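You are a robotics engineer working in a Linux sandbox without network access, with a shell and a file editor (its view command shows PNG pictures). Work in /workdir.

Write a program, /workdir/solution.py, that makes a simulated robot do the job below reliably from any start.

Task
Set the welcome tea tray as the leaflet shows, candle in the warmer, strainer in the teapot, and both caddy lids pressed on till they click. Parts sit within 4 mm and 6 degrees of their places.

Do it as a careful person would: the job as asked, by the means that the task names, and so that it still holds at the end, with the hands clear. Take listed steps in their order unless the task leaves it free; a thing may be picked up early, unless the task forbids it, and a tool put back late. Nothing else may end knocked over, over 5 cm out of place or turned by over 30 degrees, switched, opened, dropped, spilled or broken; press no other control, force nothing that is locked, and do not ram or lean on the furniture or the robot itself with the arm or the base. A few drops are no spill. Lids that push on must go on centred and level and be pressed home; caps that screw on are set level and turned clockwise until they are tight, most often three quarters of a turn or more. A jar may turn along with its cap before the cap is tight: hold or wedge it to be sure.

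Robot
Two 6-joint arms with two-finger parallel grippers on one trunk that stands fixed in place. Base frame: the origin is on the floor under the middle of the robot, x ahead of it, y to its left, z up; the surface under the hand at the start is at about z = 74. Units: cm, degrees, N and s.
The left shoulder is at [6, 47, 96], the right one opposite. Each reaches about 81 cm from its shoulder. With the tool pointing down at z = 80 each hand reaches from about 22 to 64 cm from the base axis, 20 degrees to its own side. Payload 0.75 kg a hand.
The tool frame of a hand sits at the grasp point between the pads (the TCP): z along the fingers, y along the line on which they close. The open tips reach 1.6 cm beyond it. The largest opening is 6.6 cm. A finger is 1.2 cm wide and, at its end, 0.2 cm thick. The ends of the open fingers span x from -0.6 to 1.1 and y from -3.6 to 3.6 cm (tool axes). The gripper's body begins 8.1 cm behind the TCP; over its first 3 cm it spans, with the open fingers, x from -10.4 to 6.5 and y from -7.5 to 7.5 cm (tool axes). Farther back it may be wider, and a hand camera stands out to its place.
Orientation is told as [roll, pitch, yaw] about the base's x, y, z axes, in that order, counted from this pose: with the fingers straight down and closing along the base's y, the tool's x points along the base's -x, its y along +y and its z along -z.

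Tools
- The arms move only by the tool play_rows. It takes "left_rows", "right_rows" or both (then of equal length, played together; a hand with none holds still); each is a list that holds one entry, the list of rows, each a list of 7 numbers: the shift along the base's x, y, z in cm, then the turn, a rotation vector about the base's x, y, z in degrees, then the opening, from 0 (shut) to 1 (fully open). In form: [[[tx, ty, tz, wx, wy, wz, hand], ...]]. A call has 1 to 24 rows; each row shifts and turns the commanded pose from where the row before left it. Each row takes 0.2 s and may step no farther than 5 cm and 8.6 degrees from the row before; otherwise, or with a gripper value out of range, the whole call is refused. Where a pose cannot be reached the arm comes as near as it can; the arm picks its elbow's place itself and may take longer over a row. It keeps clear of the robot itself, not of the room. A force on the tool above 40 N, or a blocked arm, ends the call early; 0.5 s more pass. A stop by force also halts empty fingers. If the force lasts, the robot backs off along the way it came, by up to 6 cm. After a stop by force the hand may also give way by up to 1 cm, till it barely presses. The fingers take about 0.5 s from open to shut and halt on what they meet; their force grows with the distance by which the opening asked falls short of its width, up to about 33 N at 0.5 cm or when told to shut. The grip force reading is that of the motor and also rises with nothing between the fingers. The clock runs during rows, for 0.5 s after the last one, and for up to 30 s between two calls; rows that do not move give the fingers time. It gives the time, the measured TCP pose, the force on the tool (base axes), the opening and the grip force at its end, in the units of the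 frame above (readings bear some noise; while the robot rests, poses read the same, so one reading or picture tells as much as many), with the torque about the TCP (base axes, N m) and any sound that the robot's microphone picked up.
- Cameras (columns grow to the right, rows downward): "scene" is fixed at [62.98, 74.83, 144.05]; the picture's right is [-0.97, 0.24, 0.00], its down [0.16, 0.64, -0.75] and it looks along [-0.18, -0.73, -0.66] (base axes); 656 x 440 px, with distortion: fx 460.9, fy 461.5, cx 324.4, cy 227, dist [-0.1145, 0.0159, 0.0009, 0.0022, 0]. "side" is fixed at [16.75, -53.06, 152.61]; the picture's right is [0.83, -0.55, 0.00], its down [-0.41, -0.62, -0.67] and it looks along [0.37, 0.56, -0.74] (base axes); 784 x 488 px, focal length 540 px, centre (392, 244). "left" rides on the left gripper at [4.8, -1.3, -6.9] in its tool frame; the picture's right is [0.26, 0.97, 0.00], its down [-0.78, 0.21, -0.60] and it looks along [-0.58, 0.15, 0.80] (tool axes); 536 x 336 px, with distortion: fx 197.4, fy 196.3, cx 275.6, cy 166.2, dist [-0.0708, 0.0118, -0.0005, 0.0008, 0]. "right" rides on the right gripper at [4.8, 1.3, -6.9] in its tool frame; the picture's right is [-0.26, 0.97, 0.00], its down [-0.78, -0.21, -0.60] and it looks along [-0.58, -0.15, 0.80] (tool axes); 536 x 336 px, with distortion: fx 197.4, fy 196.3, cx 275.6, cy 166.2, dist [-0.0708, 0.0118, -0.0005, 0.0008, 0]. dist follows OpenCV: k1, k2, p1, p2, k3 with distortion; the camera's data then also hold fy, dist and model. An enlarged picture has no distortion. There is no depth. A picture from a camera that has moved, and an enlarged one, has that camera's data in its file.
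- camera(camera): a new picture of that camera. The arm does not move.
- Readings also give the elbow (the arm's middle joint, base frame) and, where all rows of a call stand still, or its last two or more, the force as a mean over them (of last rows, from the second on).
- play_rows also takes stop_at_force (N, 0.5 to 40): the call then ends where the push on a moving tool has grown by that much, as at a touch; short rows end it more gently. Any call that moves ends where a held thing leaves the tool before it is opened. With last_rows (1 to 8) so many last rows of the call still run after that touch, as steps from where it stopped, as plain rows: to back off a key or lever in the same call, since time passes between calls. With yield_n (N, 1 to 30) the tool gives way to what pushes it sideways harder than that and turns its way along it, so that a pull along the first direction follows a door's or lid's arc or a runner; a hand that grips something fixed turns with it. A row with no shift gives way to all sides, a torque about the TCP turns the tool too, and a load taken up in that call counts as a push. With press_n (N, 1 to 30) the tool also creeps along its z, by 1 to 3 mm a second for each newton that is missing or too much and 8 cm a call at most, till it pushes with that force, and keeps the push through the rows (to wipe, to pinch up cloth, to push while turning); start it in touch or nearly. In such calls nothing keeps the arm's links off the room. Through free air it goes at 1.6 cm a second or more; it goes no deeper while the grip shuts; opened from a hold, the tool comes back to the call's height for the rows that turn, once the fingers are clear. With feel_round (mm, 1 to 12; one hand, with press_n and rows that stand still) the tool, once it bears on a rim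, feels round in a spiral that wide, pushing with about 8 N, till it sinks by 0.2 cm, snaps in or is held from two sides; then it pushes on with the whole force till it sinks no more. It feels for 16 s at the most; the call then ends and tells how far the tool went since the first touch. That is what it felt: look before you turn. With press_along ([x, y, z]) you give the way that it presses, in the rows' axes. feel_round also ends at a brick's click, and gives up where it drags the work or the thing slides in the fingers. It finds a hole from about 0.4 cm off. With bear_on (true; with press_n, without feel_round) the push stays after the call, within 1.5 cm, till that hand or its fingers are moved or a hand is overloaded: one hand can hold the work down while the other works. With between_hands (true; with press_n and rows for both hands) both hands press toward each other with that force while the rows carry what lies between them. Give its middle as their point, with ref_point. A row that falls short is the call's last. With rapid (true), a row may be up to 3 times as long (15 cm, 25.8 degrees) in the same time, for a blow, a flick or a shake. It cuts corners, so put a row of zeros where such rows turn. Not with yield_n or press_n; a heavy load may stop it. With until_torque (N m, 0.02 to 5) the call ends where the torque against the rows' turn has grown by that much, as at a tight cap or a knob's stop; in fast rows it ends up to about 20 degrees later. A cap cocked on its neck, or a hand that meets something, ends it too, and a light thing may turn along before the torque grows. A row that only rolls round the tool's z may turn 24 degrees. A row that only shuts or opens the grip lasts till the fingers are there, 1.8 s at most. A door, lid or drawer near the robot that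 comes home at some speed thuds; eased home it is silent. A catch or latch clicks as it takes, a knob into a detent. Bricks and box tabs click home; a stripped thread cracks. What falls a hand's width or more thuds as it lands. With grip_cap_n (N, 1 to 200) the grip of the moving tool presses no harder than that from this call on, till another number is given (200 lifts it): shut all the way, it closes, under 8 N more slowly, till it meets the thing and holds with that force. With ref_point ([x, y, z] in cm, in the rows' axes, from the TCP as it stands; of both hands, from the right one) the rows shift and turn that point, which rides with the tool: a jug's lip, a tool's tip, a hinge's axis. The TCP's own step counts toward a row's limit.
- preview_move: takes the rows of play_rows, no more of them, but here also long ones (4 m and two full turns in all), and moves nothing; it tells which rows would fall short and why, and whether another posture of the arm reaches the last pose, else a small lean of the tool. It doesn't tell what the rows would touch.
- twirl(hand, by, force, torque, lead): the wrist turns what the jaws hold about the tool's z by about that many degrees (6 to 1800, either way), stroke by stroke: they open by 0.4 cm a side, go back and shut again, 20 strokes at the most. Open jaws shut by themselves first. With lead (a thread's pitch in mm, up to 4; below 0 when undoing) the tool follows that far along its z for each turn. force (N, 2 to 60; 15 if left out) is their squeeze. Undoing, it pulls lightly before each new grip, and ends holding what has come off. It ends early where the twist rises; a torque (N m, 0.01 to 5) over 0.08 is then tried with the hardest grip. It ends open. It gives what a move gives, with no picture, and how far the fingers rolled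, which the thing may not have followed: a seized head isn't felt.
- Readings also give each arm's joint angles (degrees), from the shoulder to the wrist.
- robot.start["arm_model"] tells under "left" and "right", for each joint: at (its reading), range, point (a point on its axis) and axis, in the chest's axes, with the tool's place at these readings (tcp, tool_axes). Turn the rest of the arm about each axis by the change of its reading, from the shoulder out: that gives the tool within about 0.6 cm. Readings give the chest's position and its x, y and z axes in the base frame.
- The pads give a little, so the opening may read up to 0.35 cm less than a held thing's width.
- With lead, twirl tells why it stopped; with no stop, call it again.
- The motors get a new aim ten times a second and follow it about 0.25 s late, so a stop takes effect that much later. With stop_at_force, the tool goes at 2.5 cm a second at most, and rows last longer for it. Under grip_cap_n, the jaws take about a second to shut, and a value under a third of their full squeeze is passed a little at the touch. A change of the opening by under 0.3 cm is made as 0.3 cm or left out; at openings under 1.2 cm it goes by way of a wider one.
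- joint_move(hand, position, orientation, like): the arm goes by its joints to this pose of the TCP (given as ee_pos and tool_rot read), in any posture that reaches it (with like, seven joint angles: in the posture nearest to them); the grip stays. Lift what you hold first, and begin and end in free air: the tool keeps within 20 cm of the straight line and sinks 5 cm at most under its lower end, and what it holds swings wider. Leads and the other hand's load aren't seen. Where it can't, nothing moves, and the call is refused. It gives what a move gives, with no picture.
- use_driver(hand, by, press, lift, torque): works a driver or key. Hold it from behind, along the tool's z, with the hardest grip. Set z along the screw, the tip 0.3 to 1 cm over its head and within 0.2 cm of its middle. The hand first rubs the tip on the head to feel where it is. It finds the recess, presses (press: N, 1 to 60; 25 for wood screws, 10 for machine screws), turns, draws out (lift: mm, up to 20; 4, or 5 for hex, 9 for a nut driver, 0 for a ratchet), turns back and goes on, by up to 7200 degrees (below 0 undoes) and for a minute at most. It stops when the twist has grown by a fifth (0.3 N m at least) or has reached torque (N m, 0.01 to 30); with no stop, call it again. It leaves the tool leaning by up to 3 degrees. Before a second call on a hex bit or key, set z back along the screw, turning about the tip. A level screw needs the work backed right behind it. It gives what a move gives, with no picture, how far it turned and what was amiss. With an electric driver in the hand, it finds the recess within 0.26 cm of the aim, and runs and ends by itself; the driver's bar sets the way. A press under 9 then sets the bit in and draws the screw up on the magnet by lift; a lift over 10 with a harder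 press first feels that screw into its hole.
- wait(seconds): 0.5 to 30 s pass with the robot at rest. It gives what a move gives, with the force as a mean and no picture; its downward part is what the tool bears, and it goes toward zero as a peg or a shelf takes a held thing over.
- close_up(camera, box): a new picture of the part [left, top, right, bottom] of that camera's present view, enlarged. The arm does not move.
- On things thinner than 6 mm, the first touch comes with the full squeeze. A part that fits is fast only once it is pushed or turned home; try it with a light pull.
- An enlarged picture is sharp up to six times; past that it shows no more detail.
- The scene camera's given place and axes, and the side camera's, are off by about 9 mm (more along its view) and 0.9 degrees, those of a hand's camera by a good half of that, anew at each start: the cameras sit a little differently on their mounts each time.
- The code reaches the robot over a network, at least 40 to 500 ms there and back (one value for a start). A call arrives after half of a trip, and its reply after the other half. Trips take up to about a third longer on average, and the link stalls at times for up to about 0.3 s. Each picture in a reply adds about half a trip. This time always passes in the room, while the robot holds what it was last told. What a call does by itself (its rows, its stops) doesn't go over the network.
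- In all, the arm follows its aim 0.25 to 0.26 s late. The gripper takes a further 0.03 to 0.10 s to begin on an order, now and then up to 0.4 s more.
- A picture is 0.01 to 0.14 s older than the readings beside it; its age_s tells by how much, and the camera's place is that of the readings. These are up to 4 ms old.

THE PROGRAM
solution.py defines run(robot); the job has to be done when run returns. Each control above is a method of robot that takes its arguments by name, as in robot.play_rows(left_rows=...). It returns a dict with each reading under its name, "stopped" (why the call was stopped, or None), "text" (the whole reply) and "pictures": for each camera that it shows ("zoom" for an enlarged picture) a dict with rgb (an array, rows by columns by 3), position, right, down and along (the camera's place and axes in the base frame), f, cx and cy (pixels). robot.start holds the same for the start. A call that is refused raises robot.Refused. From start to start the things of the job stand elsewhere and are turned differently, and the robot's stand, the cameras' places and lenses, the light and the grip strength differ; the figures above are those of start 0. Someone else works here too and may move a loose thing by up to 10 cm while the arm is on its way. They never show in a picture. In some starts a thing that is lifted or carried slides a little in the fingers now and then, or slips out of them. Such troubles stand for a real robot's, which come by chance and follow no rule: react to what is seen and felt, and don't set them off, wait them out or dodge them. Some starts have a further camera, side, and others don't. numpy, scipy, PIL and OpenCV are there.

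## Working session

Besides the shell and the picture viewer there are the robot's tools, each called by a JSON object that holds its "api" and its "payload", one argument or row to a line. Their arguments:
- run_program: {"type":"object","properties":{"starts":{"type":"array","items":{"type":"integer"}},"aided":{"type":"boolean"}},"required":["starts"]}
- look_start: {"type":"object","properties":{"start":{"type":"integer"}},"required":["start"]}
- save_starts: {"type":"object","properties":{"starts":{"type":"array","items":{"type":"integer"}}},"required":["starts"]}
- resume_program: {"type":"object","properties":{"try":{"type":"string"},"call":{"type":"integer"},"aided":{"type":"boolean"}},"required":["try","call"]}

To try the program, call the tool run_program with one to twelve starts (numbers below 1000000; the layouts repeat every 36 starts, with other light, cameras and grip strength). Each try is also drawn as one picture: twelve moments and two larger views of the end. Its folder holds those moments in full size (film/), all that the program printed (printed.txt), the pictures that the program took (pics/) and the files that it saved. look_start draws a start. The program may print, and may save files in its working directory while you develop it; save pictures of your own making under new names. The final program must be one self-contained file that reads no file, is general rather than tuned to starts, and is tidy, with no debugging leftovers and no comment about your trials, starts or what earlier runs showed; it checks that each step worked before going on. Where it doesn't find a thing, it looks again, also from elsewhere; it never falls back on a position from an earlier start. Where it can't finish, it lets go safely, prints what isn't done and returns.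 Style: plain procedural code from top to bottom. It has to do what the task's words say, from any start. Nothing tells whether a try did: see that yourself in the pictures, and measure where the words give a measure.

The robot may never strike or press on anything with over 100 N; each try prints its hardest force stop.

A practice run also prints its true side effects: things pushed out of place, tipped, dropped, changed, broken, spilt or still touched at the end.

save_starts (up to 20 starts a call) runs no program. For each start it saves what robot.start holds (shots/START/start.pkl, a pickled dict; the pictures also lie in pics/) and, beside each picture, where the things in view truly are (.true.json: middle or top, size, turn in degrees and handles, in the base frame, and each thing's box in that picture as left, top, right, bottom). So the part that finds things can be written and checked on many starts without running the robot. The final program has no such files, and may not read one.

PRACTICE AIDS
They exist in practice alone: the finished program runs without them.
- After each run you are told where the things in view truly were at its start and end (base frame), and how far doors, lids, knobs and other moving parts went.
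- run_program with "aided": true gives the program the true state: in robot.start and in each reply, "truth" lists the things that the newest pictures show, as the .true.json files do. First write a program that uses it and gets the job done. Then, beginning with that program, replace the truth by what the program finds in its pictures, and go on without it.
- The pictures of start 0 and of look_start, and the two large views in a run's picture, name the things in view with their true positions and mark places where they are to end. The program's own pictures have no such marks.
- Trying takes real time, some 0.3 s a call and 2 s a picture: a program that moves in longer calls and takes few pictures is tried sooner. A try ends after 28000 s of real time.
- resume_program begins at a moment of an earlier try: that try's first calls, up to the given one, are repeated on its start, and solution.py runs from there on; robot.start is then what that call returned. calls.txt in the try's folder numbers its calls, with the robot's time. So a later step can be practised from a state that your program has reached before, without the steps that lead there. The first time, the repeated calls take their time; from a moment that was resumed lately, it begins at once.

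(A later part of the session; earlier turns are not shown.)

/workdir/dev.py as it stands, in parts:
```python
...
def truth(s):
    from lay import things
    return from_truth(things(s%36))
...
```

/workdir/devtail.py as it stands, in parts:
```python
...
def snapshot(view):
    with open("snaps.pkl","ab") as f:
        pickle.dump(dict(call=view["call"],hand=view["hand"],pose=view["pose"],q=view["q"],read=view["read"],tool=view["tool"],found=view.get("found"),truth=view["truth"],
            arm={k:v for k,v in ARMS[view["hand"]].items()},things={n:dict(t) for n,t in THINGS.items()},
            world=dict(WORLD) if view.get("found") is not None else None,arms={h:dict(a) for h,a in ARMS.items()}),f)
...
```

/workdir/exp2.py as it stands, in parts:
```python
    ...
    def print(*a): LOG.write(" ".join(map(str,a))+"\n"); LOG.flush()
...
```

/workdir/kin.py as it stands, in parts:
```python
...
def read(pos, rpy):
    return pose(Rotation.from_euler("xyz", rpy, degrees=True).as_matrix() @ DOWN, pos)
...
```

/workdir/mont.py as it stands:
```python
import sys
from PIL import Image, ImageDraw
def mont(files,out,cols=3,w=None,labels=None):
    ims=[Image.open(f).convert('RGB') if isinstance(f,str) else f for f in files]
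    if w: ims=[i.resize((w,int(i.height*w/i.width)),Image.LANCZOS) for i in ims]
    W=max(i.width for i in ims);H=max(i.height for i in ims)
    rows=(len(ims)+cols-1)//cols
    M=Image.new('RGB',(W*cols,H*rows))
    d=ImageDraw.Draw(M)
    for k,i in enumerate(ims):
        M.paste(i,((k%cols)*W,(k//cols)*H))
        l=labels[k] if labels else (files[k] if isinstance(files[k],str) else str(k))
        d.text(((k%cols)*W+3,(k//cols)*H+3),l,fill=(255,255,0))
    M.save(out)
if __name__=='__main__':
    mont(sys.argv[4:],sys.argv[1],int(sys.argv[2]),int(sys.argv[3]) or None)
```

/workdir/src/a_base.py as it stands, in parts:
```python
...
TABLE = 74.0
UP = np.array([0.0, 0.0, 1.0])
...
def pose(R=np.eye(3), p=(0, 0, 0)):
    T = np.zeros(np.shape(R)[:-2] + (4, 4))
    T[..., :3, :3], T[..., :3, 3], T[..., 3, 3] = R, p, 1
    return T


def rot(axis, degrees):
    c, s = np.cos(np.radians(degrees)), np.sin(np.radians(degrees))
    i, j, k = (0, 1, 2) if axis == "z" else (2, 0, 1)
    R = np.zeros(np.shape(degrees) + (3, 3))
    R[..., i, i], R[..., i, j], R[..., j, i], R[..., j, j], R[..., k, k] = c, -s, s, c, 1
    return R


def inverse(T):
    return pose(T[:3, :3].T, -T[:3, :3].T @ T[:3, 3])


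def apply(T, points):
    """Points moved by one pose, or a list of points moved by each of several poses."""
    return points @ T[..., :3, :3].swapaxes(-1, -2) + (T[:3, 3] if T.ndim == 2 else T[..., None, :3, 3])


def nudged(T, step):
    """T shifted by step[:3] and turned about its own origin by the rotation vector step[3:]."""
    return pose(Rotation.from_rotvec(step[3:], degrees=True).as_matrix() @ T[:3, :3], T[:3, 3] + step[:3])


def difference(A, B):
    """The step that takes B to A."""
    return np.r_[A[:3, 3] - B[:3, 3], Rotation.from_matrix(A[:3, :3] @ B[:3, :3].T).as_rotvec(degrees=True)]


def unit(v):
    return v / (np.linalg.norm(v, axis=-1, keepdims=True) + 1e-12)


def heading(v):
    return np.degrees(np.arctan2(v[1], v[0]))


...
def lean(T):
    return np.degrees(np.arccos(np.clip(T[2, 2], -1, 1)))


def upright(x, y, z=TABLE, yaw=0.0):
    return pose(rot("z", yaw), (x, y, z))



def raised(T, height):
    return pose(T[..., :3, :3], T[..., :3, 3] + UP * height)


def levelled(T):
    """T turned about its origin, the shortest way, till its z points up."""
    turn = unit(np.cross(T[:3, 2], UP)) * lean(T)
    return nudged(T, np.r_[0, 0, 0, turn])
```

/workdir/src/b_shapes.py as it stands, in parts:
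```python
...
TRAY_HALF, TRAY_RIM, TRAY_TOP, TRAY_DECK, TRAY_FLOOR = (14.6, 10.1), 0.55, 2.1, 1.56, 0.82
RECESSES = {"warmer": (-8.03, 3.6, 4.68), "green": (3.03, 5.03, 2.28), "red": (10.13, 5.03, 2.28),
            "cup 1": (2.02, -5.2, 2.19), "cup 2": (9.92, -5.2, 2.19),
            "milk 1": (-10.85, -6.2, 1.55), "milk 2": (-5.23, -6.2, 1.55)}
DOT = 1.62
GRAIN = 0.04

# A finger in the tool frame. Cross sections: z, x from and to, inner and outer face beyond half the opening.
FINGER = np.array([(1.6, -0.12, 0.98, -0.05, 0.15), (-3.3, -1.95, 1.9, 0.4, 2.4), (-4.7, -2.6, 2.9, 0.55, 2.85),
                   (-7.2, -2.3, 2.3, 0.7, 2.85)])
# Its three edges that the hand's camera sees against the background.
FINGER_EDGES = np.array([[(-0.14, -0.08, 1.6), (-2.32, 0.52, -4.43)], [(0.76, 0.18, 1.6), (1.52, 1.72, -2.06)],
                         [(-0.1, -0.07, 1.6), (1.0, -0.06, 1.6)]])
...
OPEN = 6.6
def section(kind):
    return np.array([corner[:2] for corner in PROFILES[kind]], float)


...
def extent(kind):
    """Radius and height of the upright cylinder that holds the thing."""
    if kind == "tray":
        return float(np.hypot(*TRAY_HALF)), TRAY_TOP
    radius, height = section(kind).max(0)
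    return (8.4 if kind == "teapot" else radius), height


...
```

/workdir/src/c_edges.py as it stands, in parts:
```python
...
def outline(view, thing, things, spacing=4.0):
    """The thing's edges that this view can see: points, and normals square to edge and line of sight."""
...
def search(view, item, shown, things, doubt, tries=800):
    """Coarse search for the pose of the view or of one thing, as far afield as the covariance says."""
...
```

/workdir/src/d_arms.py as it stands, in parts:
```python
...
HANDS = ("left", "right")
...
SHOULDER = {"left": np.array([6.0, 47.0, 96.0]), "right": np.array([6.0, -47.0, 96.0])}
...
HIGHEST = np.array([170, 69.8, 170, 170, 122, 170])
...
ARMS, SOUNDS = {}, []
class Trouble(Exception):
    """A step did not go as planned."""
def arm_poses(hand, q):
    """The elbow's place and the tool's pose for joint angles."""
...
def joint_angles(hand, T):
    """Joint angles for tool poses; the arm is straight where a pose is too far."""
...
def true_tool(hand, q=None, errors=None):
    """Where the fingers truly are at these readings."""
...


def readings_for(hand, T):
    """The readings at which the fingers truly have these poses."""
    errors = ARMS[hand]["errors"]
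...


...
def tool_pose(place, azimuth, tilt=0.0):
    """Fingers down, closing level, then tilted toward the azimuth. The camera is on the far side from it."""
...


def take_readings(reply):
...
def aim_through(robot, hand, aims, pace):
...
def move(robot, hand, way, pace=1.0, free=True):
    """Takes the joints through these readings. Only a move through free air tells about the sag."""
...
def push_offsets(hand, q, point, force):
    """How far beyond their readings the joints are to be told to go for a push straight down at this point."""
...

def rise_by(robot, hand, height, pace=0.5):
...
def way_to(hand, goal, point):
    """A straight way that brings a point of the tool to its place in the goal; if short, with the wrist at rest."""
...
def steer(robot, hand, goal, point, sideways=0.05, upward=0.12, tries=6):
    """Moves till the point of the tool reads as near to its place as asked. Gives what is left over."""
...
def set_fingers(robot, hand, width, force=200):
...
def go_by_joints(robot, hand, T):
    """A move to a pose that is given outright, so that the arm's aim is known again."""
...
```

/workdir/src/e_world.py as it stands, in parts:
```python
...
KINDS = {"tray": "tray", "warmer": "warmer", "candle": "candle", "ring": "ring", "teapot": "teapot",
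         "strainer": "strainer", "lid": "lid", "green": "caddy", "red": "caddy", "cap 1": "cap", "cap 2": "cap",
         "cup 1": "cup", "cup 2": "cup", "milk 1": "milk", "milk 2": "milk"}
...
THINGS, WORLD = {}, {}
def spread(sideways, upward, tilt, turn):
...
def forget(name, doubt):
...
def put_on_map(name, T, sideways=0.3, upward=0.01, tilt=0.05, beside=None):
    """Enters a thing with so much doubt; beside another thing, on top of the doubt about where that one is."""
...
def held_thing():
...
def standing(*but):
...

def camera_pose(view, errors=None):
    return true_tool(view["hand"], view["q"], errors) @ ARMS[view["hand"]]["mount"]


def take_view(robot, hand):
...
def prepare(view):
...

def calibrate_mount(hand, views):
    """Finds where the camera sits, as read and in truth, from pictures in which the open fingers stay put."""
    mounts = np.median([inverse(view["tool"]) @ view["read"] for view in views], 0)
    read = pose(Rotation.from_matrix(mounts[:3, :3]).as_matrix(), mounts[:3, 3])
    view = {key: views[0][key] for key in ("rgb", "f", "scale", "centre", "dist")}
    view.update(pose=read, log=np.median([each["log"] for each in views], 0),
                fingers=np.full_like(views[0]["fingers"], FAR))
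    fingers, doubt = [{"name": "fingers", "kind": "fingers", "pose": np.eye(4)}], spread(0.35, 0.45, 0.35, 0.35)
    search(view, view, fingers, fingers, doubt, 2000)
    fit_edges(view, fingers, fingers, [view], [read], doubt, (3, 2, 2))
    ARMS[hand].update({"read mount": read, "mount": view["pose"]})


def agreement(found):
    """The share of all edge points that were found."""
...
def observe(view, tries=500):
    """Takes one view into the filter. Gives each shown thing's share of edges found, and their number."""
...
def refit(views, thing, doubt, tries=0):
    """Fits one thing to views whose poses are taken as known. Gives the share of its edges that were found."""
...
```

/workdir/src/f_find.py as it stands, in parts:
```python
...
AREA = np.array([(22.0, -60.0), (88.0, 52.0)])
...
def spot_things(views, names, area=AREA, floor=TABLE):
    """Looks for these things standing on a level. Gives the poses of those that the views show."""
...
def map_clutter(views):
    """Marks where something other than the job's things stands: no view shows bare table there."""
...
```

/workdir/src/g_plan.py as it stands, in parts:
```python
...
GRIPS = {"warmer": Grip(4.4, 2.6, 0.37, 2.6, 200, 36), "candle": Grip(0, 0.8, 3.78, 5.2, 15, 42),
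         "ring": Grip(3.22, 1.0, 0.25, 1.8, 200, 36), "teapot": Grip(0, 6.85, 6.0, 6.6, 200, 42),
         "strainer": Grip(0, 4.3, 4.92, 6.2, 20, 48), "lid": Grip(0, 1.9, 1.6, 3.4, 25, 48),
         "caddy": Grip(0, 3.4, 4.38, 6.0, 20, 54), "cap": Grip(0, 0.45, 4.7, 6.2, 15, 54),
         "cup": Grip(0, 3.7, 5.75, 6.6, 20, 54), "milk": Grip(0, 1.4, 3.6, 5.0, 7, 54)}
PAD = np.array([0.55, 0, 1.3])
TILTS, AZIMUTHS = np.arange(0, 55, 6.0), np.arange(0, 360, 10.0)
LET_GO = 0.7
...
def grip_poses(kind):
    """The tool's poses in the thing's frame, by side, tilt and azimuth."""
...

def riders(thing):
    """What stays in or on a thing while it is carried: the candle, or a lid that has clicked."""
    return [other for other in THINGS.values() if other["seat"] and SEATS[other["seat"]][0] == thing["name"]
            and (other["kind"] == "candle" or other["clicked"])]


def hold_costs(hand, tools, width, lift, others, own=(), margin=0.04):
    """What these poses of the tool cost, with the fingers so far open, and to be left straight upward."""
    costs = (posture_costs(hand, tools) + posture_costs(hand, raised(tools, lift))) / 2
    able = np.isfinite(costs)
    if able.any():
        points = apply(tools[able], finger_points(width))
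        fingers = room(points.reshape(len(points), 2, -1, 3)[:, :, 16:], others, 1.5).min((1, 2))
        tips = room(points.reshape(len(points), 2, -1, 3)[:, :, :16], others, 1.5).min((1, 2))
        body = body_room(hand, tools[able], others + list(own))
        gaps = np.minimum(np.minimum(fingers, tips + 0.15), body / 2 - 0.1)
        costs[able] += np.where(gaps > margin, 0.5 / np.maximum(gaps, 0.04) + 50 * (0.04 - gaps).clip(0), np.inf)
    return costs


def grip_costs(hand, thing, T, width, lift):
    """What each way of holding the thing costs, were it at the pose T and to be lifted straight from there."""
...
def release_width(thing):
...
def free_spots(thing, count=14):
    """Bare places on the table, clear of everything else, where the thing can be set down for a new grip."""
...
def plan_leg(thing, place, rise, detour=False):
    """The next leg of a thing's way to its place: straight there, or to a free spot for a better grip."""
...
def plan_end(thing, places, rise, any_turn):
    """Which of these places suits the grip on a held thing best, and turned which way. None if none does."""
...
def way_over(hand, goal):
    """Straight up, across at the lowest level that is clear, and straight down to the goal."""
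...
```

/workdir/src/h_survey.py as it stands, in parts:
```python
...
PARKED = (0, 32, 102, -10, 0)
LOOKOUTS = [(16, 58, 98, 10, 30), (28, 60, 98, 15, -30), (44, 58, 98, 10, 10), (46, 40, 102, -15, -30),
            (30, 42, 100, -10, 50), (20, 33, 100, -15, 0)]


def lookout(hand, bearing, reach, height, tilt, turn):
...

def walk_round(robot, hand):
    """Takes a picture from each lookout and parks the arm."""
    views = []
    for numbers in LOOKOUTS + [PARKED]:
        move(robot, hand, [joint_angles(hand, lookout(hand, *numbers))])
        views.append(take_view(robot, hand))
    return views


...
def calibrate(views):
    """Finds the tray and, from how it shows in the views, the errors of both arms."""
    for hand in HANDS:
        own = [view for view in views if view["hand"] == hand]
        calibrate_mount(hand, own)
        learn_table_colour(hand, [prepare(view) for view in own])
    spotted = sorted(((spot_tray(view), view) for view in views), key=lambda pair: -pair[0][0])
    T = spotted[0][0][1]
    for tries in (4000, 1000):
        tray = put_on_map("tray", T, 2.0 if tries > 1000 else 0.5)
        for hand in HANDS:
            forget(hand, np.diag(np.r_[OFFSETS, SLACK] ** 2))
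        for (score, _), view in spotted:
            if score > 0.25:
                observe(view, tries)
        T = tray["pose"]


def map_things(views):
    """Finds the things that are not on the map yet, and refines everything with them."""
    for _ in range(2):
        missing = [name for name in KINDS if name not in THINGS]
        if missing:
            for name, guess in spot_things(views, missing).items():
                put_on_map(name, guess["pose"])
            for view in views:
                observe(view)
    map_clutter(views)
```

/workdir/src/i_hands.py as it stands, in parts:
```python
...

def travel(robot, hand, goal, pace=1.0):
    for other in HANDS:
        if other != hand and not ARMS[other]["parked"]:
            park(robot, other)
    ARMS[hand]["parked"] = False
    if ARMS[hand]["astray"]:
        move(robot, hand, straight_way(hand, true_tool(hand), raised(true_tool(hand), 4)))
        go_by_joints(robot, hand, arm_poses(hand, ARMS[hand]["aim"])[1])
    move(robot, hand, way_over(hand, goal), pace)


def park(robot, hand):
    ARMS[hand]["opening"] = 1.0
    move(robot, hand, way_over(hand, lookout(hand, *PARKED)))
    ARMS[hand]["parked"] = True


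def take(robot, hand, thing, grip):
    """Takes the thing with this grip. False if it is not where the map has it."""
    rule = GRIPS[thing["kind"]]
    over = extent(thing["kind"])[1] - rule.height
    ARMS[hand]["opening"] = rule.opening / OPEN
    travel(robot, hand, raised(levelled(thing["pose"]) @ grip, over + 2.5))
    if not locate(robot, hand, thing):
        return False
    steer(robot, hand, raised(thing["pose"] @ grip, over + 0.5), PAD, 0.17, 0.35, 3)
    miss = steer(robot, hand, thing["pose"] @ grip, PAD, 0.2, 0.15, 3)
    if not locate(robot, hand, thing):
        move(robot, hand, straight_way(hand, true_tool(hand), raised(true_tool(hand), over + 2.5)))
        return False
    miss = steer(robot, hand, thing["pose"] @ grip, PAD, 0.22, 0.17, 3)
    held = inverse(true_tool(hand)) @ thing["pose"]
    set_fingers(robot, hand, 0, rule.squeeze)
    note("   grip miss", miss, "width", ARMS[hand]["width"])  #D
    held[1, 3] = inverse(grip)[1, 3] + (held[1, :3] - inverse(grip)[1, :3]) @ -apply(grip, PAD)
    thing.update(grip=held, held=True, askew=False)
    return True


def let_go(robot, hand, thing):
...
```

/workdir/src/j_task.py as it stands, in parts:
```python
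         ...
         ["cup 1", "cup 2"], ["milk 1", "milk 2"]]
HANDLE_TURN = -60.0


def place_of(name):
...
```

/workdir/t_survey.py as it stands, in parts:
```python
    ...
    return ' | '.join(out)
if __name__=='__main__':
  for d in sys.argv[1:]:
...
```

```bash
cd /workdir; python3 - <<'E'
def sub(path,a,b):
    s=open(path).read(); assert a in s,(path,a); open(path,'w').write(s.replace(a,b,1))
sub('src/b_shapes.py','''DOT = 1.62
''','''DOT = 1.62
# For each place: what it is on, how high over that thing's foot, and how high the rim is that leads into it.
SEATS = {name: ("tray", TRAY_FLOOR, TRAY_DECK - TRAY_FLOOR) for name in RECESSES}
SEATS.update({"candle": ("warmer", 0.4, 0.4), "ring": ("warmer", 3.5, 0.7), "teapot": ("ring", 0.87, 0.83),
              "strainer": ("teapot", 3.4, 4.0), "lid": ("strainer", 4.3, 0.7),
              "cap 1": ("green", 4.75, 1.25), "cap 2": ("red", 4.75, 1.25)})
HANDLE_TURN = -60.0
''')
sub('src/e_world.py','''def camera_pose(view''','''def seated_in(place):
    return next((thing for thing in THINGS.values() if thing["seat"] == place), None)


def things_on(thing):
    return [other for other in THINGS.values() if other["seat"] and SEATS[other["seat"]][0] == thing["name"]]


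def riders(thing):
    """What stays in or on a thing while it is carried: the candle, or a lid that has clicked."""
    return [other for other in things_on(thing) if other["kind"] == "candle" or other["clicked"]]


def place_of(place):
    """The pose that a thing has in this place, on its support as that stands or, if it is to move, will stand."""
    support, height, _ = SEATS[place]
    stays = support == "tray" or seated_in(support) or (seated_in(place) or place == "candle") and support in THINGS
    under = levelled(THINGS[support]["pose"]) if stays else place_of(support)
    x, y = RECESSES[place][:2] if place in RECESSES else (0, 0)
    return upright(*apply(under, np.array([x, y, height])), heading(THINGS["tray"]["pose"][:, 0]) + HANDLE_TURN)


def camera_pose(view''')
s=open('src/g_plan.py').read(); a=s.index('def riders'); b=s.index('def hold_costs'); open('src/g_plan.py','w').write(s[:a]+s[b:])
s=open('src/h_survey.py').read()
a=s.index('def walk_round'); b=s.index('def calibrate')
s=s[:a]+'''def travel(robot, hand, goal, pace=1.0):
    """Takes a hand over all things to the goal, with the other hand out of its way."""
    for other in HANDS:
        if other != hand and not ARMS[other]["parked"]:
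            park(robot, other)
    ARMS[hand]["parked"] = False
    if ARMS[hand]["astray"]:
        rise_by(robot, hand, 3.0)
        go_by_joints(robot, hand, arm_poses(hand, ARMS[hand]["aim"])[1])
    move(robot, hand, way_over(hand, goal), pace)


def park(robot, hand):
    ARMS[hand]["opening"] = 1.0
    move(robot, hand, way_over(hand, lookout(hand, *PARKED)))
    ARMS[hand]["parked"] = True


def walk_round(robot, lap):
    """Takes a picture from each lookout of both hands; each lap from other sides. The arms begin and end parked."""
    views = []
    for hand in HANDS:
        for numbers in np.vstack([np.add(LOOKOUTS, LAPS[lap % len(LAPS)]), PARKED]):
            move(robot, hand, [joint_angles(hand, lookout(hand, *numbers))])
            views.append(take_view(robot, hand))
    return views


def start_up(robot):
    for store in (THINGS, WORLD, SOUNDS):
        store.clear()
    WORLD["doubt"] = np.eye(24 + 6 * len(KINDS))
    for hand in HANDS:
        ARMS[hand] = {"errors": np.zeros(12), "opening": 1.0, "parked": True}
    for hand in HANDS:
        go_by_joints(robot, hand, lookout(hand, *PARKED))


'''+s[b:]
s=s.replace('''            (30, 42, 100, -10, 50), (20, 33, 100, -15, 0)]
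''','''            (30, 42, 100, -10, 50), (20, 33, 100, -15, 0)]
LAPS = [(0, 0, 0, 0, 0), (-6, -2, -1, 0, -25), (5, -4, -1, -5, 20)]
''')
s=s.replace('''    """Finds the tray and, from how it shows in the views, the errors of both arms."""''','''    """Finds the tray and, from how it shows in the views, the errors of both arms. False if it does not show."""''')
s=s.replace('''        for (score, _), view in spotted:
            if score > 0.25:
                observe(view, tries)
        T = tray["pose"]
''','''        good = {view["hand"] for (score, _), view in spotted if score > 0.25 and agreement(observe(view, tries)) > 0.5}
        T = tray["pose"]
    return len(good) == len(HANDS)
''')
s=s.replace('''    map_clutter(views)
''','''    map_clutter(views)


def survey(robot):
    """Calibrates the arms and maps the table, with more laps if something does not show."""
    views = []
    for lap in range(len(LAPS)):
        new = walk_round(robot, lap)
        views += new
        if "clutter" in WORLD or calibrate(views):
            for view in new:
                prepare(view)
            map_things(views)
            if len(THINGS) == len(KINDS):
                break
    for view in views: snapshot(view)  #D
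    return "clutter" in WORLD
''')
open('src/h_survey.py','w').write(s)
E
cat > src/i_looks.py <<'E'


# ------------------------------------------------------------------ keeping track of things

def look(robot, hand):
    """Takes a picture into the filter. What does not show where the map has it counts as lost."""
    view = prepare(take_view(robot, hand))
    view["found"] = observe(view)
    view["pose"] = camera_pose(view)
    for name, (share, count) in view["found"].items():
        if share < 0.2 and count >= 40 and (name == "tray" or not things_on(THINGS[name])):
            note("   LOST", name, "%.2f" % share, count)  #D
            THINGS[name]["lost"] = True
    snapshot(view)  #D
    return view


def doubt_of(thing, sideways, upward, tilt):
    return spread(sideways, upward, tilt, 6 if thing["kind"] == "teapot" else 0.01)


def try_pose(views, thing, T, doubt, tries=0):
    """The pose near T that fits the views best, and the share of the thing's edges that show there."""
    kept, thing["pose"] = thing["pose"], T
    share = refit(views, thing, doubt, tries)
    T, thing["pose"] = thing["pose"], kept
    return share, T


def locate(robot, hand, thing):
    """Makes sure that the thing is where the map has it, and corrects small shifts."""
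    view = look(robot, hand)
    doubt = doubt_of(thing, 0.5, 0.3, 5) if thing["askew"] else doubt_of(thing, 0.5, 0.02, 0.1)
    share, T = try_pose([view], thing, thing["pose"], doubt, 600)
    step = difference(T, thing["pose"])
    note("   locate %.2f" % share, step)  #D
    thing["lost"] = share < 0.4
    if thing["lost"]:
        raise Trouble(f"the {thing['name']} is not where it was")
    if np.linalg.norm(step[:3]) > 0.2 or np.linalg.norm(step[3:]) > 2:
        thing["pose"] = T
        forget(thing["name"], doubt / 6)
        observe(view)


def look_in_hand(robot, thing):
    """Finds how the held thing sits in the fingers. Gives the step by which it has slid."""
    view = look(robot, thing["hand"])
    tool = true_tool(thing["hand"], view["q"])
    T, R = tool @ thing["grip"], tool[:3, :3]
    J = np.block([[R, np.radians(np.cross(R.T, T[:3, 3] - apply(tool, PAD)).T)], [np.zeros((3, 3)), R]])
    share, seen = try_pose([view], thing, T, J @ np.diag(np.square([0.2, 0.06, 0.2, 2.5, 4, 2.5])) @ J.T, 400)
    if share < 0.6:
        wide = try_pose([view], thing, T, J @ np.diag(np.square([0.5, 0.1, 0.5, 5, 14, 7])) @ J.T, 3000)
        share, seen = wide if wide[0] > share + 0.05 else (share, seen)
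    step = difference(inverse(tool) @ seen, thing["grip"])
    note("   in hand %.2f" % share, step)  #D
    if share < 0.4:
        raise Trouble(f"the {thing['name']} does not show in the hand")
    thing.update(grip=inverse(tool) @ seen, pose=seen)
    return step


def sits_right(thing, T, place):
    step = difference(T, place_of(place))
    turned = thing["kind"] == "teapot" and abs(step[5]) > 3.5
    return np.hypot(*step[:2]) < 0.3 and abs(step[2]) < 0.3 and lean(T) < 3.5 and not turned


def enter(thing, T, level):
    """Puts a thing on the map as it was seen, with what rides on it, and notes whether it is in its place."""
    seat = thing["seat"]
    if seat and sits_right(thing, T, seat):
        T = pose(levelled(T)[:3, :3], (*T[:2, 3], place_of(seat)[2, 3] - CLICK * thing["clicked"]))
        put_on_map(thing["name"], T, 0.07, 0.02, 0.1, SEATS[seat][0])
    else:
        thing.update(seat=None, clicked=False)
        put_on_map(thing["name"], T, 0.3, *((0.01, 0.05) if level else (0.25, 3.0)), beside="tray")
    for rider in riders(thing):
        enter(rider, place_of(rider["seat"]), True)


def viewpoints(hand, point, height=27.0):
    """Poses from which the hand's camera looks down on a point of the table, from three sides."""
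    for turn in (0, 35, -35):
        tilts = np.arange(-20, 41, 10.0)
        tools = tool_pose(np.zeros(3), heading(point - SHOULDER[hand]) + turn, tilts)
        cameras = tools @ ARMS[hand]["mount"]
        tools[:, :3, 3] = (*point[:2], TABLE) + height * cameras[:, :3, 2] / cameras[:, 2:3, 2] - cameras[:, :3, 3]
        costs = hold_costs(hand, tools, OPEN, 1.0, standing()) + tilts / 8
        if np.isfinite(costs.min()):
            yield tools[costs.argmin()]


def hand_for(point):
    """The hand that holds something, else the one that is nearer to the point."""
    if held_thing():
        return held_thing()["hand"]
    return min(HANDS, key=lambda hand: np.linalg.norm(point - SHOULDER[hand]) + 10 * ARMS[hand]["parked"])


def recognise(views, thing, area):
    """Looks for a lost thing: where it was, on the table, or askew on something else. True if it shows."""
    name = thing["name"]
    guesses = [spot_things(views, [name], area, floor).get(name) for floor in (TABLE, TABLE + TRAY_DECK)]
    best = (0.5, None, True)
    for guess in [thing] + [guess for guess in guesses if guess]:
        T = guess["pose"]
        seen = sorted(views, key=lambda view: -len(outline(view, guess, standing(thing), 8.0)[0]))[:3]
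        stays = guess is thing and thing["seat"] is not None
        if stays or abs(T[2, 3] - TABLE) < 0.1:
            share, level = try_pose(seen, thing, T, doubt_of(thing, 0.1 if stays else 0.4, 0.02, 0.1), 500)
            best = max(best, (share + 0.15 * stays, level, True), key=lambda fit: fit[0])
            note("   recognise level %.2f" % share, level[:3, 3], stays)  #D
        share, askew = try_pose(seen, thing, T, doubt_of(thing, 0.6, 0.5, 9), 1500)
        note("   recognise askew %.2f" % share, askew[:3, 3], "lean %.0f" % lean(askew))  #D
        best = max(best, (share - 0.08, askew, False), key=lambda fit: fit[0])
    if best[1] is None:
        return False
    seat = thing["seat"]
    enter(thing, *best[1:])
    if seat and not thing["seat"] and SEATS[seat][0] != "tray":
        THINGS[SEATS[seat][0]]["lost"] = True
    return True


def recognise_tray(views):
    """Looks for the tray, with all that sits on it, round where it was. True if it shows."""
    tray, view = THINGS["tray"], views[-1]
    group = [tray] + [thing for thing in standing() if thing["seat"]]
    kept = [thing["pose"] for thing in group]
    for doubts in ([0.3], [2.0, 0.5], [5.0, 1.5, 0.5]):
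        for sideways in doubts:
            before = tray["pose"]
            search(view, tray, group, list(THINGS.values()), spread(sideways, 0.01, 0.01, 2.5 * sideways), 5000)
            for thing in group[1:]:
                thing["pose"] = tray["pose"] @ inverse(before) @ thing["pose"]
        share, T = try_pose([view], tray, tray["pose"], spread(0.3, 0.02, 0.05, 1.0))
        note("   recognise tray %.2f" % share, difference(T, kept[0]))  #D
        for thing, before in zip(group, kept):
            thing["pose"] = before
        if share > 0.45:
            for thing, before in zip(group, kept):
                put_on_map(thing["name"], T @ inverse(kept[0]) @ before, 0.2 if thing is tray else 0.07, beside="tray")
            return True
    return False


def find_again(robot, thing):
    """Looks for a lost thing from three sides, then over the whole table. What does not show leaves the map."""
    point, views = thing["pose"][:3, 3], []
    hand = hand_for(point)
    area = np.clip(point[:2] + [(-16, -16), (16, 16)], *AREA)
    note("find", thing["name"], hand, point)  #D
    if not held_thing():
        ARMS[hand]["opening"] = 1.0
    for T in viewpoints(hand, point, 33.0 if held_thing() else 27.0):
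        travel(robot, hand, T)
        views.append(look(robot, hand))
        if recognise_tray(views) if thing["kind"] == "tray" else recognise(views, thing, area):
            observe(views[-1])
            return
    if thing["kind"] == "tray":
        raise Trouble("the tray does not show")
    for lap in range(2):
        park(robot, hand)
        for view in walk_round(robot, lap):
            observe(prepare(view))
            views.append(dict(view, pose=camera_pose(view)))
        if recognise(views, thing, AREA):
            return
    for other in things_on(thing):
        other.update(seat=None, lost=True)
    del THINGS[thing["name"]]
E
cat > src/j_hands.py <<'E'


# ------------------------------------------------------------------ taking, setting down and pressing

def clearance(thing):
    """How far the fingertips have to rise from their grip to be over the thing."""
    return extent(thing["kind"])[1] - GRIPS[thing["kind"]].height


def take(robot, leg):
    """Takes a thing as planned and lifts it."""
    thing, hand, grip = leg["thing"], leg["hand"], leg["grip"]
    rule = GRIPS[thing["kind"]]
    ARMS[hand]["opening"] = rule.opening / OPEN
    travel(robot, hand, raised(levelled(thing["pose"]) @ grip, clearance(thing) + 2.5))
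    locate(robot, hand, thing)
    steer(robot, hand, raised(thing["pose"] @ grip, clearance(thing) + 0.5), PAD, 0.17, 0.35, 3)
    steer(robot, hand, thing["pose"] @ grip, PAD, 0.25, 0.25, 2)
    locate(robot, hand, thing)
    miss = steer(robot, hand, thing["pose"] @ grip, PAD, 0.22, 0.17, 3)
    if np.linalg.norm(miss) > 0.6:
        raise Trouble(f"the hand does not get at the {thing['name']}")
    held = inverse(true_tool(hand)) @ thing["pose"]
    SOUNDS.clear()
    set_fingers(robot, hand, 0, rule.squeeze)
    width = ARMS[hand]["width"]
    note("   grip miss", miss, "width", width)  #D
    if not max(rule.width - 0.65, 0.06) < width < rule.width + 0.4:
        set_fingers(robot, hand, rule.opening)
        thing["lost"] = True
        raise Trouble(f"the grip on the {thing['name']} failed")
    # The fingers centre the thing between them as they shut.
    held[1, 3] = inverse(grip)[1, 3] + (held[1, :3] - inverse(grip)[1, :3]) @ -apply(grip, PAD)
    depth = SEATS[thing["seat"]][2] if thing["seat"] else 0.0
    thing.update(grip=held, held=True, hand=hand, width=width, seat=None, goal=leg["place"], spot=leg["spot"], stalls=0)
    for rider in riders(thing):
        rider["lost"] = True
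    rise_by(robot, hand, depth + 2.0, 0.4)


def destination(thing):
    """Where the held thing goes: the name of its place, or None for a spot on the table, and its pose there."""
    goal, any_turn = thing["goal"], thing["kind"] != "teapot"
    if thing["spot"] is not None:
        end = plan_end(thing, [thing["spot"]], 0.0, any_turn)
        if end is not None:
            return None, end
    elif thing["stalls"] < 3:
        end = plan_end(thing, [place_of(goal)], SEATS[goal][2], any_turn)
        if end is not None:
            return goal, end
    spots = free_spots(thing)
    end = plan_end(thing, spots, 0.0, True) if spots else None
    if end is None:
        raise Trouble(f"there is no room for the {thing['name']}")
    return None, end


def lower(robot, thing, end, rise, aside):
    """Brings the foot of the held thing over its end, and lowers it till it is down or bears on the rim."""
    hand, foot = thing["hand"], thing["grip"][:3, 3]
    end = nudged(end, np.r_[aside, 0, 0, 0, 0])
    goal = end @ inverse(thing["grip"])
    for _ in range(4):
        miss = difference(true_tool(hand) @ thing["grip"], end)
        aligned = np.hypot(*miss[:2]) < (0.08 if rise else 0.3) and np.linalg.norm(miss[3:]) < 2.4
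        if miss[2] < rise - 0.3 or aligned and miss[2] < rise + 1.0:
            break
        move(robot, hand, way_to(hand, raised(goal, rise + 0.45), foot), 0.5)
    for height in ([rise - 0.9] if rise > 1 else []) + [-0.15, -0.45]:
        move(robot, hand, way_to(hand, raised(goal, height), foot), 0.3, free=False)
        left = apply(true_tool(hand), foot) - end[:3, 3]
        note("   lower from", miss[:3], "to %.2f" % height, "left", left)  #D
        if left[2] < 0.15 or rise and left[2] > rise - 0.15:
            break


def is_down(thing, end, rise):
    """Whether the whole foot of the held thing is below the rim."""
    step = difference(thing["pose"], end)
    highest = step[2] + section(thing["kind"])[1, 0] * np.sin(np.radians(lean(thing["pose"])))
    note("   down?", step[:3], "highest %.2f" % highest, "lean %.1f" % lean(thing["pose"]))  #D
    return step[2] < 0.35 and (not rise or highest < rise - 0.1 and np.hypot(*step[:2]) < 0.4)


def let_go(robot, thing, place):
    """Opens the fingers, rises, and sees whether the thing stands as it should."""
    hand = thing["hand"]
    T = true_tool(hand) @ thing["grip"]
    set_fingers(robot, hand, ARMS[hand]["width"] + 0.2 + LET_GO)
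    thing.update(pose=T, held=False, lost=True, seat=place)
    rise_by(robot, hand, clearance(thing) + 2.5)
    view = look(robot, hand)
    foot = place_of(place)[:3, 3] if place else (*T[:2, 3], TABLE)
    share, level = try_pose([view], thing, pose(levelled(T)[:3, :3], foot), doubt_of(thing, 0.1 if place else 0.3, 0.05, 0.4), 300)
    other, askew = try_pose([view], thing, T, doubt_of(thing, 0.3, 0.3, 5), 1500)
    note("   let go level %.2f" % share, level[:3, 3] - foot, "askew %.2f" % other, askew[:3, 3] - foot, "lean %.1f" % lean(askew), "turn %.1f" % (difference(level, place_of(place))[5] if place == "teapot" else 0))  #D
    if max(share, other) > 0.4:
        enter(thing, *((level, True) if share > other - 0.08 else (askew, False)))
        observe(view)
    note("   seat", thing["seat"], "lost", thing["lost"])  #D


def set_down(robot, thing):
    """Carries the held thing to its destination and sets it down. It stays in the hand if that needs a new plan."""
    hand = thing["hand"]
    place, end = destination(thing)
    rise, turn = (SEATS[place][2], inverse(place_of(place)) @ end) if place else (0.0, None)
    note("  set down", thing["name"], place, end[:3, 3])  #D
    travel(robot, hand, raised(end, rise + 2.0) @ inverse(thing["grip"]), 0.8)
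    slid = look_in_hand(robot, thing)
    if place and THINGS["tray"]["lost"] or np.linalg.norm(slid[3:]) > 7:
        return
    if place:
        end = place_of(place) @ turn
        steer(robot, hand, raised(end, rise + 0.8) @ inverse(thing["grip"]), thing["grip"][:3, 3], 0.2, 0.3, 1)
        look_in_hand(robot, thing)
    # A foot that bears on a rim slides away from the shoulder, so it is aimed a little short.
    inward = unit((SHOULDER[hand] - end[:3, 3])[:2])
    for attempt in range(3):
        end = place_of(place) @ turn if place else end
        aside = 0.04 * inward + 0.1 * thing["stalls"] ** 0.5 * rot("z", 120 * attempt + 60 * thing["stalls"])[:2, :2] @ inward
        lower(robot, thing, end, rise, aside)
        look_in_hand(robot, thing)
        if is_down(thing, place_of(place) if place else end, rise):
            let_go(robot, thing, place)
            return
        rise_by(robot, hand, max(end[2, 3] + rise + 0.6 - thing["pose"][2, 3], 0.4))
    thing["stalls"] += 1


def heard_click():
    return any(word in sound for sound in SOUNDS for word in ("snap", "click"))


def press_home(robot, cap):
    """Presses on the middle of a caddy's lid with the shut fingertips, harder and harder, till it clicks."""
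    R = grip_poses("cap")[..., :3, :3]
    tools = pose(R, apply(cap["pose"], UP * extent("cap")[1]) - R @ TIP)
    costs = np.array([hold_costs(hand, tools, 0.0, 2.5, standing(cap, THINGS[SEATS[cap["seat"]][0]]))
                      + (TILTS[:, None] / 25) ** 2 + ARMS[hand]["parked"]
                      + 3 * (readings_for(hand, tools)[..., 1] - HIGHEST[1] + 7).clip(0) for hand in HANDS])
    best = np.unravel_index(costs.argmin(), costs.shape)
    hand, turned = HANDS[best[0]], R[best[1:]]
    if not np.isfinite(costs[best]):
        raise Trouble(f"no hand gets at the {cap['name']}")
    note("press", cap["name"], hand, "tilt", TILTS[best[2]], "cost %.1f" % costs[best])  #D
    travel(robot, hand, raised(tools[best[1:]], 2.5))
    locate(robot, hand, cap)
    set_fingers(robot, hand, 0, 10)
    goal = pose(turned, apply(cap["pose"], UP * extent("cap")[1]) - turned @ TIP)
    steer(robot, hand, raised(goal, 0.5), TIP, 0.2, 0.3, 3)
    move(robot, hand, way_to(hand, raised(goal, -0.25), TIP), 0.3, free=False)
    aim, q = ARMS[hand]["aim"], ARMS[hand]["q"]
    for force in PUSHES:
        reply = aim_through(robot, hand, [np.minimum(aim + push_offsets(hand, q, TIP, force), HIGHEST)], 0.3)
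        drift = apply(true_tool(hand), TIP) - apply(goal, TIP)
        note("   push", force, reply[hand + "_contact_force"], "drift", drift, "dq", ARMS[hand]["q"] - q, SOUNDS)  #D
        if heard_click() or np.hypot(*drift[:2]) > 1.1:
            break
    aim_through(robot, hand, [aim], 0.5)
    rise_by(robot, hand, 3.0)


def recover(robot):
    """After trouble: notes whether a held thing is gone, and lifts the hands off the work."""
    take_readings(robot.wait(seconds=0.5))
    thing = held_thing()
    if thing:
        hand = thing["hand"]
        thing["stalls"] += 1
        if ARMS[hand]["width"] < max(thing["width"] - 0.8, 0.06):
            T = true_tool(hand) @ thing["grip"]
            thing.update(pose=upright(*T[:2, 3], yaw=heading(T[:, 0])), held=False, lost=True)
            ARMS[hand]["opening"] = GRIPS[thing["kind"]].opening / OPEN
    for hand in HANDS:
        if not ARMS[hand]["parked"] and true_tool(hand)[2, 3] < 95:
            rise_by(robot, hand, 4.0)
E
cat > src/k_task.py <<'E'


# ------------------------------------------------------------------ the job

# The leaflet's steps, by the places that they fill.
STEPS = [["warmer"], ["candle"], ["ring"], ["teapot"], ["strainer"], ["lid"], ["green", "red"], ["cap 1", "cap 2"],
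         ["cup 1", "cup 2"], ["milk 1", "milk 2"]]
MOST_TRIES = 8


def open_places():
    return [place for step in STEPS for place in step if not seated_in(place)]


def fitting(place):
    """The loose things that belong in this place."""
    twins = KINDS[place] in ("cap", "cup", "milk")
    return [thing for thing in standing() if not thing["seat"]
            and (thing["kind"] == KINDS[place] if twins else thing["name"] == place)]


def ready(place):
    """Whether all is done that has to be done before this place is filled."""
    support = SEATS[place][0]
    return support == "tray" or bool(seated_in(support)) and (place != "ring" or bool(seated_in("candle")))


def leg_for(thing, place, detour=False):
    return dict(plan_leg(thing, place_of(place), SEATS[place][2], detour), thing=thing, place=place)


def leg_aside(thing):
    """A leg that takes a thing, or first what lies on it, to a free spot."""
    above = [other for other in things_on(thing) if not any(other is rider for rider in riders(thing))]
    return leg_aside(above[0]) if above else leg_for(thing, thing["name"], True)


def cheapest_leg(place):
    legs = [leg_aside(thing) if len(things_on(thing)) > len(riders(thing)) else leg_for(thing, place)
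            for thing in fitting(place)]
    return min(legs, key=lambda leg: leg["cost"], default={"cost": np.inf})


def access(thing, T, width):
    return min(grip_costs(hand, thing, T, width, 2.0).min() for hand in HANDS)


def prospects(things, places):
    """How hard it is to get at these things where they stand, and at these places."""
    return np.array([access(thing, levelled(thing["pose"]), GRIPS[thing["kind"]].opening) for thing in things]
                    + [access(fitting(place)[0], place_of(place), release_width(fitting(place)[0])) for place in places])


def look_ahead(leg):
    """The leg that has to come first because this one would shut off a thing or a place; else this leg."""
    thing, end = leg["thing"], place_of(leg["place"])
    step = next(step for step in STEPS if leg["place"] in step)
    things = [other for other in standing(thing) if other["kind"] != "tray" and not other["seat"]
              and np.linalg.norm((other["pose"] - end)[:2, 3]) < 28]
    places = [place for place in open_places() if place != leg["place"] and fitting(place)
              and place not in ("ring", "teapot", "strainer", "lid")]
    before = prospects(things, places)
    kept, thing["pose"] = thing["pose"], end
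    after = prospects(things, places)
    thing["pose"] = kept
    for item, now, then in zip(things + places, before, after):
        first = None
        if isinstance(item, dict):
            if then > max(11, now + 4) and not item.get("moved aside"):
                first, item["moved aside"] = leg_aside(item), True
        elif then > (now + 0.7 if item in step else max(25, now + 8)):
            first = cheapest_leg(item if ready(item) or item == "candle" else SEATS[item][0])
        if first and np.isfinite(first["cost"]):
            note("   first", item["name"] if isinstance(item, dict) else "place " + item, "%.1f -> %.1f" % (now, then))  #D
            return first
    return leg


def make_way(place):
    """A leg that takes a loose thing aside, if that lets a hand at what belongs in this place."""
    for thing in fitting(place):
        for other in standing(thing):
            if other["kind"] != "tray" and not other["seat"] and np.linalg.norm((other["pose"] - thing["pose"])[:2, 3]) < 22:
                other["held"] = True
                helps = np.isfinite(leg_for(thing, place)["cost"])
                other["held"] = False
                if helps and np.isfinite(leg_aside(other)["cost"]):
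                    return leg_aside(other)
    return {"cost": np.inf}


def next_leg(tries):
    """The next thing to carry, in the leaflet's order. None if nothing more can be done."""
    for place in open_places():
        if ready(place) and tries[place] < MOST_TRIES:
            leg = cheapest_leg(place)
            if not np.isfinite(leg["cost"]):
                leg = make_way(place)
            elif leg["spot"] is None:
                leg = look_ahead(leg)
            if np.isfinite(leg["cost"]):
                tries[leg["place"]] += 1
                return leg
    return None


def inspect(robot):
    """Looks at both ends of the tray once more. False if something is in doubt."""
    for x in (7.0, -8.0):
        point = apply(THINGS["tray"]["pose"], np.array([x, 0, 0]))
        hand = hand_for(point)
        ARMS[hand]["opening"] = 1.0
        for T in viewpoints(hand, point, 27.0 if x > 0 else 33.0):
            travel(robot, hand, T)
            view = look(robot, hand)
            note("inspect", {name: (round(share, 2), count) for name, (share, count) in view["found"].items()})  #D
            teapot = seated_in("teapot")
            if teapot and x < 0:
                share, T = try_pose([view], teapot, teapot["pose"], doubt_of(teapot, 0.1, 0.02, 0.1), 500)
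                note("   teapot %.2f" % share, difference(T, place_of("teapot")))  #D
                teapot["lost"] |= share > 0.5 and not sits_right(teapot, T, "teapot")
            break
    return not any(thing["lost"] for thing in THINGS.values())


def advance(robot, tries):
    """Does the next thing that is called for. False when there is none."""
    held = held_thing()
    lost = [thing for thing in THINGS.values() if thing["lost"] and (thing["kind"] == "tray" or not held)]
    caps = [thing for thing in THINGS.values() if thing["kind"] == "cap" and thing["seat"] and not thing["clicked"]
            and tries["press", thing["name"]] < 4]
    if lost:
        find_again(robot, lost[0])
    elif held:
        set_down(robot, held)
    elif caps and heard_click():
        caps[0]["clicked"] = True
        enter(caps[0], caps[0]["pose"], True)
        SOUNDS.clear()
    elif caps:
        tries["press", caps[0]["name"]] += 1
        press_home(robot, caps[0])
    else:
        leg = next_leg(tries)
        if leg is None:
            tries["inspect"] += 1
            return tries["inspect"] < 4 and not inspect(robot)
        note(leg["thing"]["name"], "->", leg["place"], leg["hand"], "cost %.1f" % leg["cost"], "tilt %.0f" % (180 - lean(leg["grip"])), "spot", leg["spot"] is not None)  #D
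        take(robot, leg)
    return True


def finish(robot):
    """Puts down what is still in the hand, takes the hands away and tells what is not done."""
    thing = held_thing()
    if thing:
        thing.update(spot=None, stalls=3)
        end = destination(thing)[1]
        travel(robot, thing["hand"], raised(end, 2.0) @ inverse(thing["grip"]), 0.8)
        lower(robot, thing, end, 0.0, np.zeros(2))
        let_go(robot, thing, None)
    for hand in HANDS:
        if not ARMS[hand]["parked"]:
            park(robot, hand)


def run(robot):
    start_up(robot)
    if not survey(robot):
        print("Nothing is done: the tray was not found.")
        return
    tries, troubled = collections.Counter(), False
    for _ in range(160):
        try:
            if troubled:
                troubled = False
                recover(robot)
            elif not advance(robot, tries) or held_thing() and held_thing()["stalls"] > 6:
                break
        except (Trouble, robot.Refused) as trouble:
            print(trouble)
            note("TROUBLE", trouble)  #D
            troubled = True
    try:
        finish(robot)
    except (Trouble, robot.Refused) as trouble:
        print(trouble)
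    undone = [f"{place} in its place" for place in open_places()]
    undone += [f"{thing['name']} clicked" for thing in THINGS.values() if thing["kind"] == "cap" and not thing["clicked"]]
    print("Not done: " + ", ".join(undone) if undone else "The tray is set.")
    note("END", undone)  #D
E
rm src/i_hands.py src/j_task.py
python3 - <<'E'
def sub(path,a,b):
    s=open(path).read(); assert a in s,(path,a); open(path,'w').write(s.replace(a,b,1))
sub('/workdir/src/g_plan.py','''PAD = np.array([0.55, 0, 1.3])
''','''# In the tool frame: the point of the pads that grips, and the corner of the shut fingertips that presses.
PAD, TIP = np.array([0.55, 0, 1.3]), np.array([0.8, 0, 1.6])
PUSHES = (10, 18, 26, 34, 42)
''')
sub('/workdir/src/b_shapes.py','''HANDLE_TURN = -60.0
''','''HANDLE_TURN = -60.0
CLICK = 0.15  # a caddy's lid goes down by this much as it clicks
''')
E
cat > t_job.py <<'E'
# plays the job on the true layout without a robot
from dev import *
def note(*a): LOG.append('['+' '.join(map(str,a)).strip()+']')
LOG=[]
v0=None
def setup(s):
    THINGS.clear(); WORLD.clear(); WORLD["doubt"]=np.eye(24+6*len(KINDS))
    for h in HANDS: ARMS[h]={"errors":np.zeros(12),"opening":1.0,"width":6.6,"parked":True}
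    for t in truth(s): put_on_map(t['name'],t['pose'])
    WORLD['clutter']=np.full((132,224),20,np.float32); WORLD['front']=27.
def play_job(s,prep=None):
    setup(s); LOG.clear(); tries=collections.Counter(); t0=time.process_time(); worst=0
    if prep: prep()
    for _ in range(40):
        leg=next_leg(tries)
        if leg is None: break
        t=leg['thing']; worst=max(worst,leg['cost'])
        t.update(grip=inverse(leg['grip']),held=True,hand=leg['hand'],seat=None,goal=leg['place'],spot=leg['spot'],stalls=0)
        place,end=destination(t); t.update(held=False,seat=place,pose=end); enter(t,end,True)
        LOG.append('%s%s:%s%d/%.0f'%(t['name'].replace(' ',''),'' if place else '~',leg['hand'][0].upper(),round(180-lean(leg['grip'])),leg['cost']))
    print(s,'%.0fs'%(time.process_time()-t0),'worst %.0f'%worst,' '.join(l for l in LOG if l[0]=='[' or '~' in l or float(l.split('/')[1])>9),'OPEN' if open_places() else '',open_places() or '',flush=True)
if __name__=='__main__':
    for s in map(int,sys.argv[1:]): play_job(s)
E
export OMP_NUM_THREADS=1 OPENBLAS_NUM_THREADS=1; python3 t_job.py $(seq 0 17) > o1.txt & python3 t_job.py $(seq 18 35) > o2.txt; wait; cat o1.txt o2.txt
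```

```text
0 4s worst 6 lid~:R12/5 milk1~:R6/5 milk2~:R6/5  
1 4s worst 6 milk2~:R6/5  
2 3s worst 7   
3 3s worst 4   
4 3s worst 4   Traceback (most recent call last):
  File "/workdir/t_job.py", line 23, in <module>
    for s in map(int,sys.argv[1:]): play_job(s)
                                    ~~~~~~~~^^^
  File "/workdir/t_job.py", line 15, in play_job
    leg=next_leg(tries)
  File "/workdir/src/k_task.py", line 100, in next_leg
    leg = look_ahead(leg)
  File "/workdir/src/k_task.py", line 74, in look_ahead
    note("   first", item["name"] if isinstance(item, dict) else "place " + item, "%.1f -> %.1f" % (now, then))  #D
    ^^^^
NameError: name 'note' is not defined. Did you mean: 'None'?
Traceback (most recent call last):
  File "/workdir/t_job.py", line 23, in <module>
    for s in map(int,sys.argv[1:]): play_job(s)
                                    ~~~~~~~~^^^
  File "/workdir/t_job.py", line 15, in play_job
    leg=next_leg(tries)
  File "/workdir/src/k_task.py", line 100, in next_leg
    leg = look_ahead(leg)
  File "/workdir/src/k_task.py", line 74, in look_ahead
    note("   first", item["name"] if isinstance(item, dict) else "place " + item, "%.1f -> %.1f" % (now, then))  #D
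    ^^^^
NameError: name 'note' is not defined. Did you mean: 'None'?
```

```bash
cd /workdir; cat >> dev.py <<'E'

LOG=[]
def note(*a): LOG.append('['+' '.join(map(str,a)).strip()+']')
def snapshot(v): pass
E
sed -i '/^def note/d;/^LOG=\[\]/d' t_job.py
export OMP_NUM_THREADS=1 OPENBLAS_NUM_THREADS=1; python3 t_job.py $(seq 5 19) > o1.txt & python3 t_job.py $(seq 20 35) > o2.txt; wait; cat o1.txt o2.txt
```

```text
5 4s worst 9 [first milk 2 2.4 -> inf] milk2~:L42/9 [first place red 1.6 -> 2.4] cap1~:R18/9  
6 3s worst 5 milk2~:R6/5 milk1~:R12/5  
7 3s worst 4   
8 3s worst 5   
9 2s worst 5   
10 3s worst 8 [first red 1.8 -> inf] red~:L36/8 milk2~:R6/5  
11 2s worst 7 [first place candle 1.8 -> inf] teapot~:L12/7  
12 3s worst 11 candle~:L0/11 teapot~:L42/10  
13 2s worst 6   
14 4s worst 6   
15 3s worst 5 milk1~:R12/5  
16 3s worst 4   
17 3s worst 7 teapot~:L24/7  
18 3s worst 8 [first place candle 1.8 -> inf] teapot~:L24/8 [first place green 2.2 -> inf] green~:R6/8 [first place green 2.2 -> inf] [first place cap 1 2.3 -> inf] milk1~:R30/7  
19 3s worst 13 warmer~:L0/5 ring~:L6/6 [first place cup 1 5.5 -> inf] [first place milk 2 10.7 -> inf] milk1:R48/13 teapot~:L30/7 [first place milk 1 3.7 -> inf] cup2~:R12/8  
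20 3s worst 7   
21 3s worst 7 lid~:R6/6  
22 3s worst 7 [first place candle 1.8 -> inf] teapot~:L12/7 milk2~:R0/6  
23 3s worst 6 milk2~:R24/6  
24 2s worst 6   
25 2s worst 7 [first place candle 1.8 -> inf]  
26 3s worst 6   
27 3s worst 7   
28 2s worst 9 [first place candle 1.7 -> inf] teapot~:L24/9  
29 3s worst 5 milk1~:R6/5  
30 3s worst 8 [first place candle 1.7 -> inf] candle~:R6/7 [first place candle 1.7 -> inf] teapot~:L18/8 lid~:R0/6  
31 4s worst 8 candle~:R0/8 milk2~:R0/5  
32 3s worst 8 [first place candle 1.8 -> inf] teapot~:L18/8  
33 3s worst 14 candle~:R36/14 teapot~:L18/7  
34 3s worst 4   
35 4s worst 7 candle~:L6/7 [first place milk 2 2.6 -> inf] cup2~:R24/6  
```

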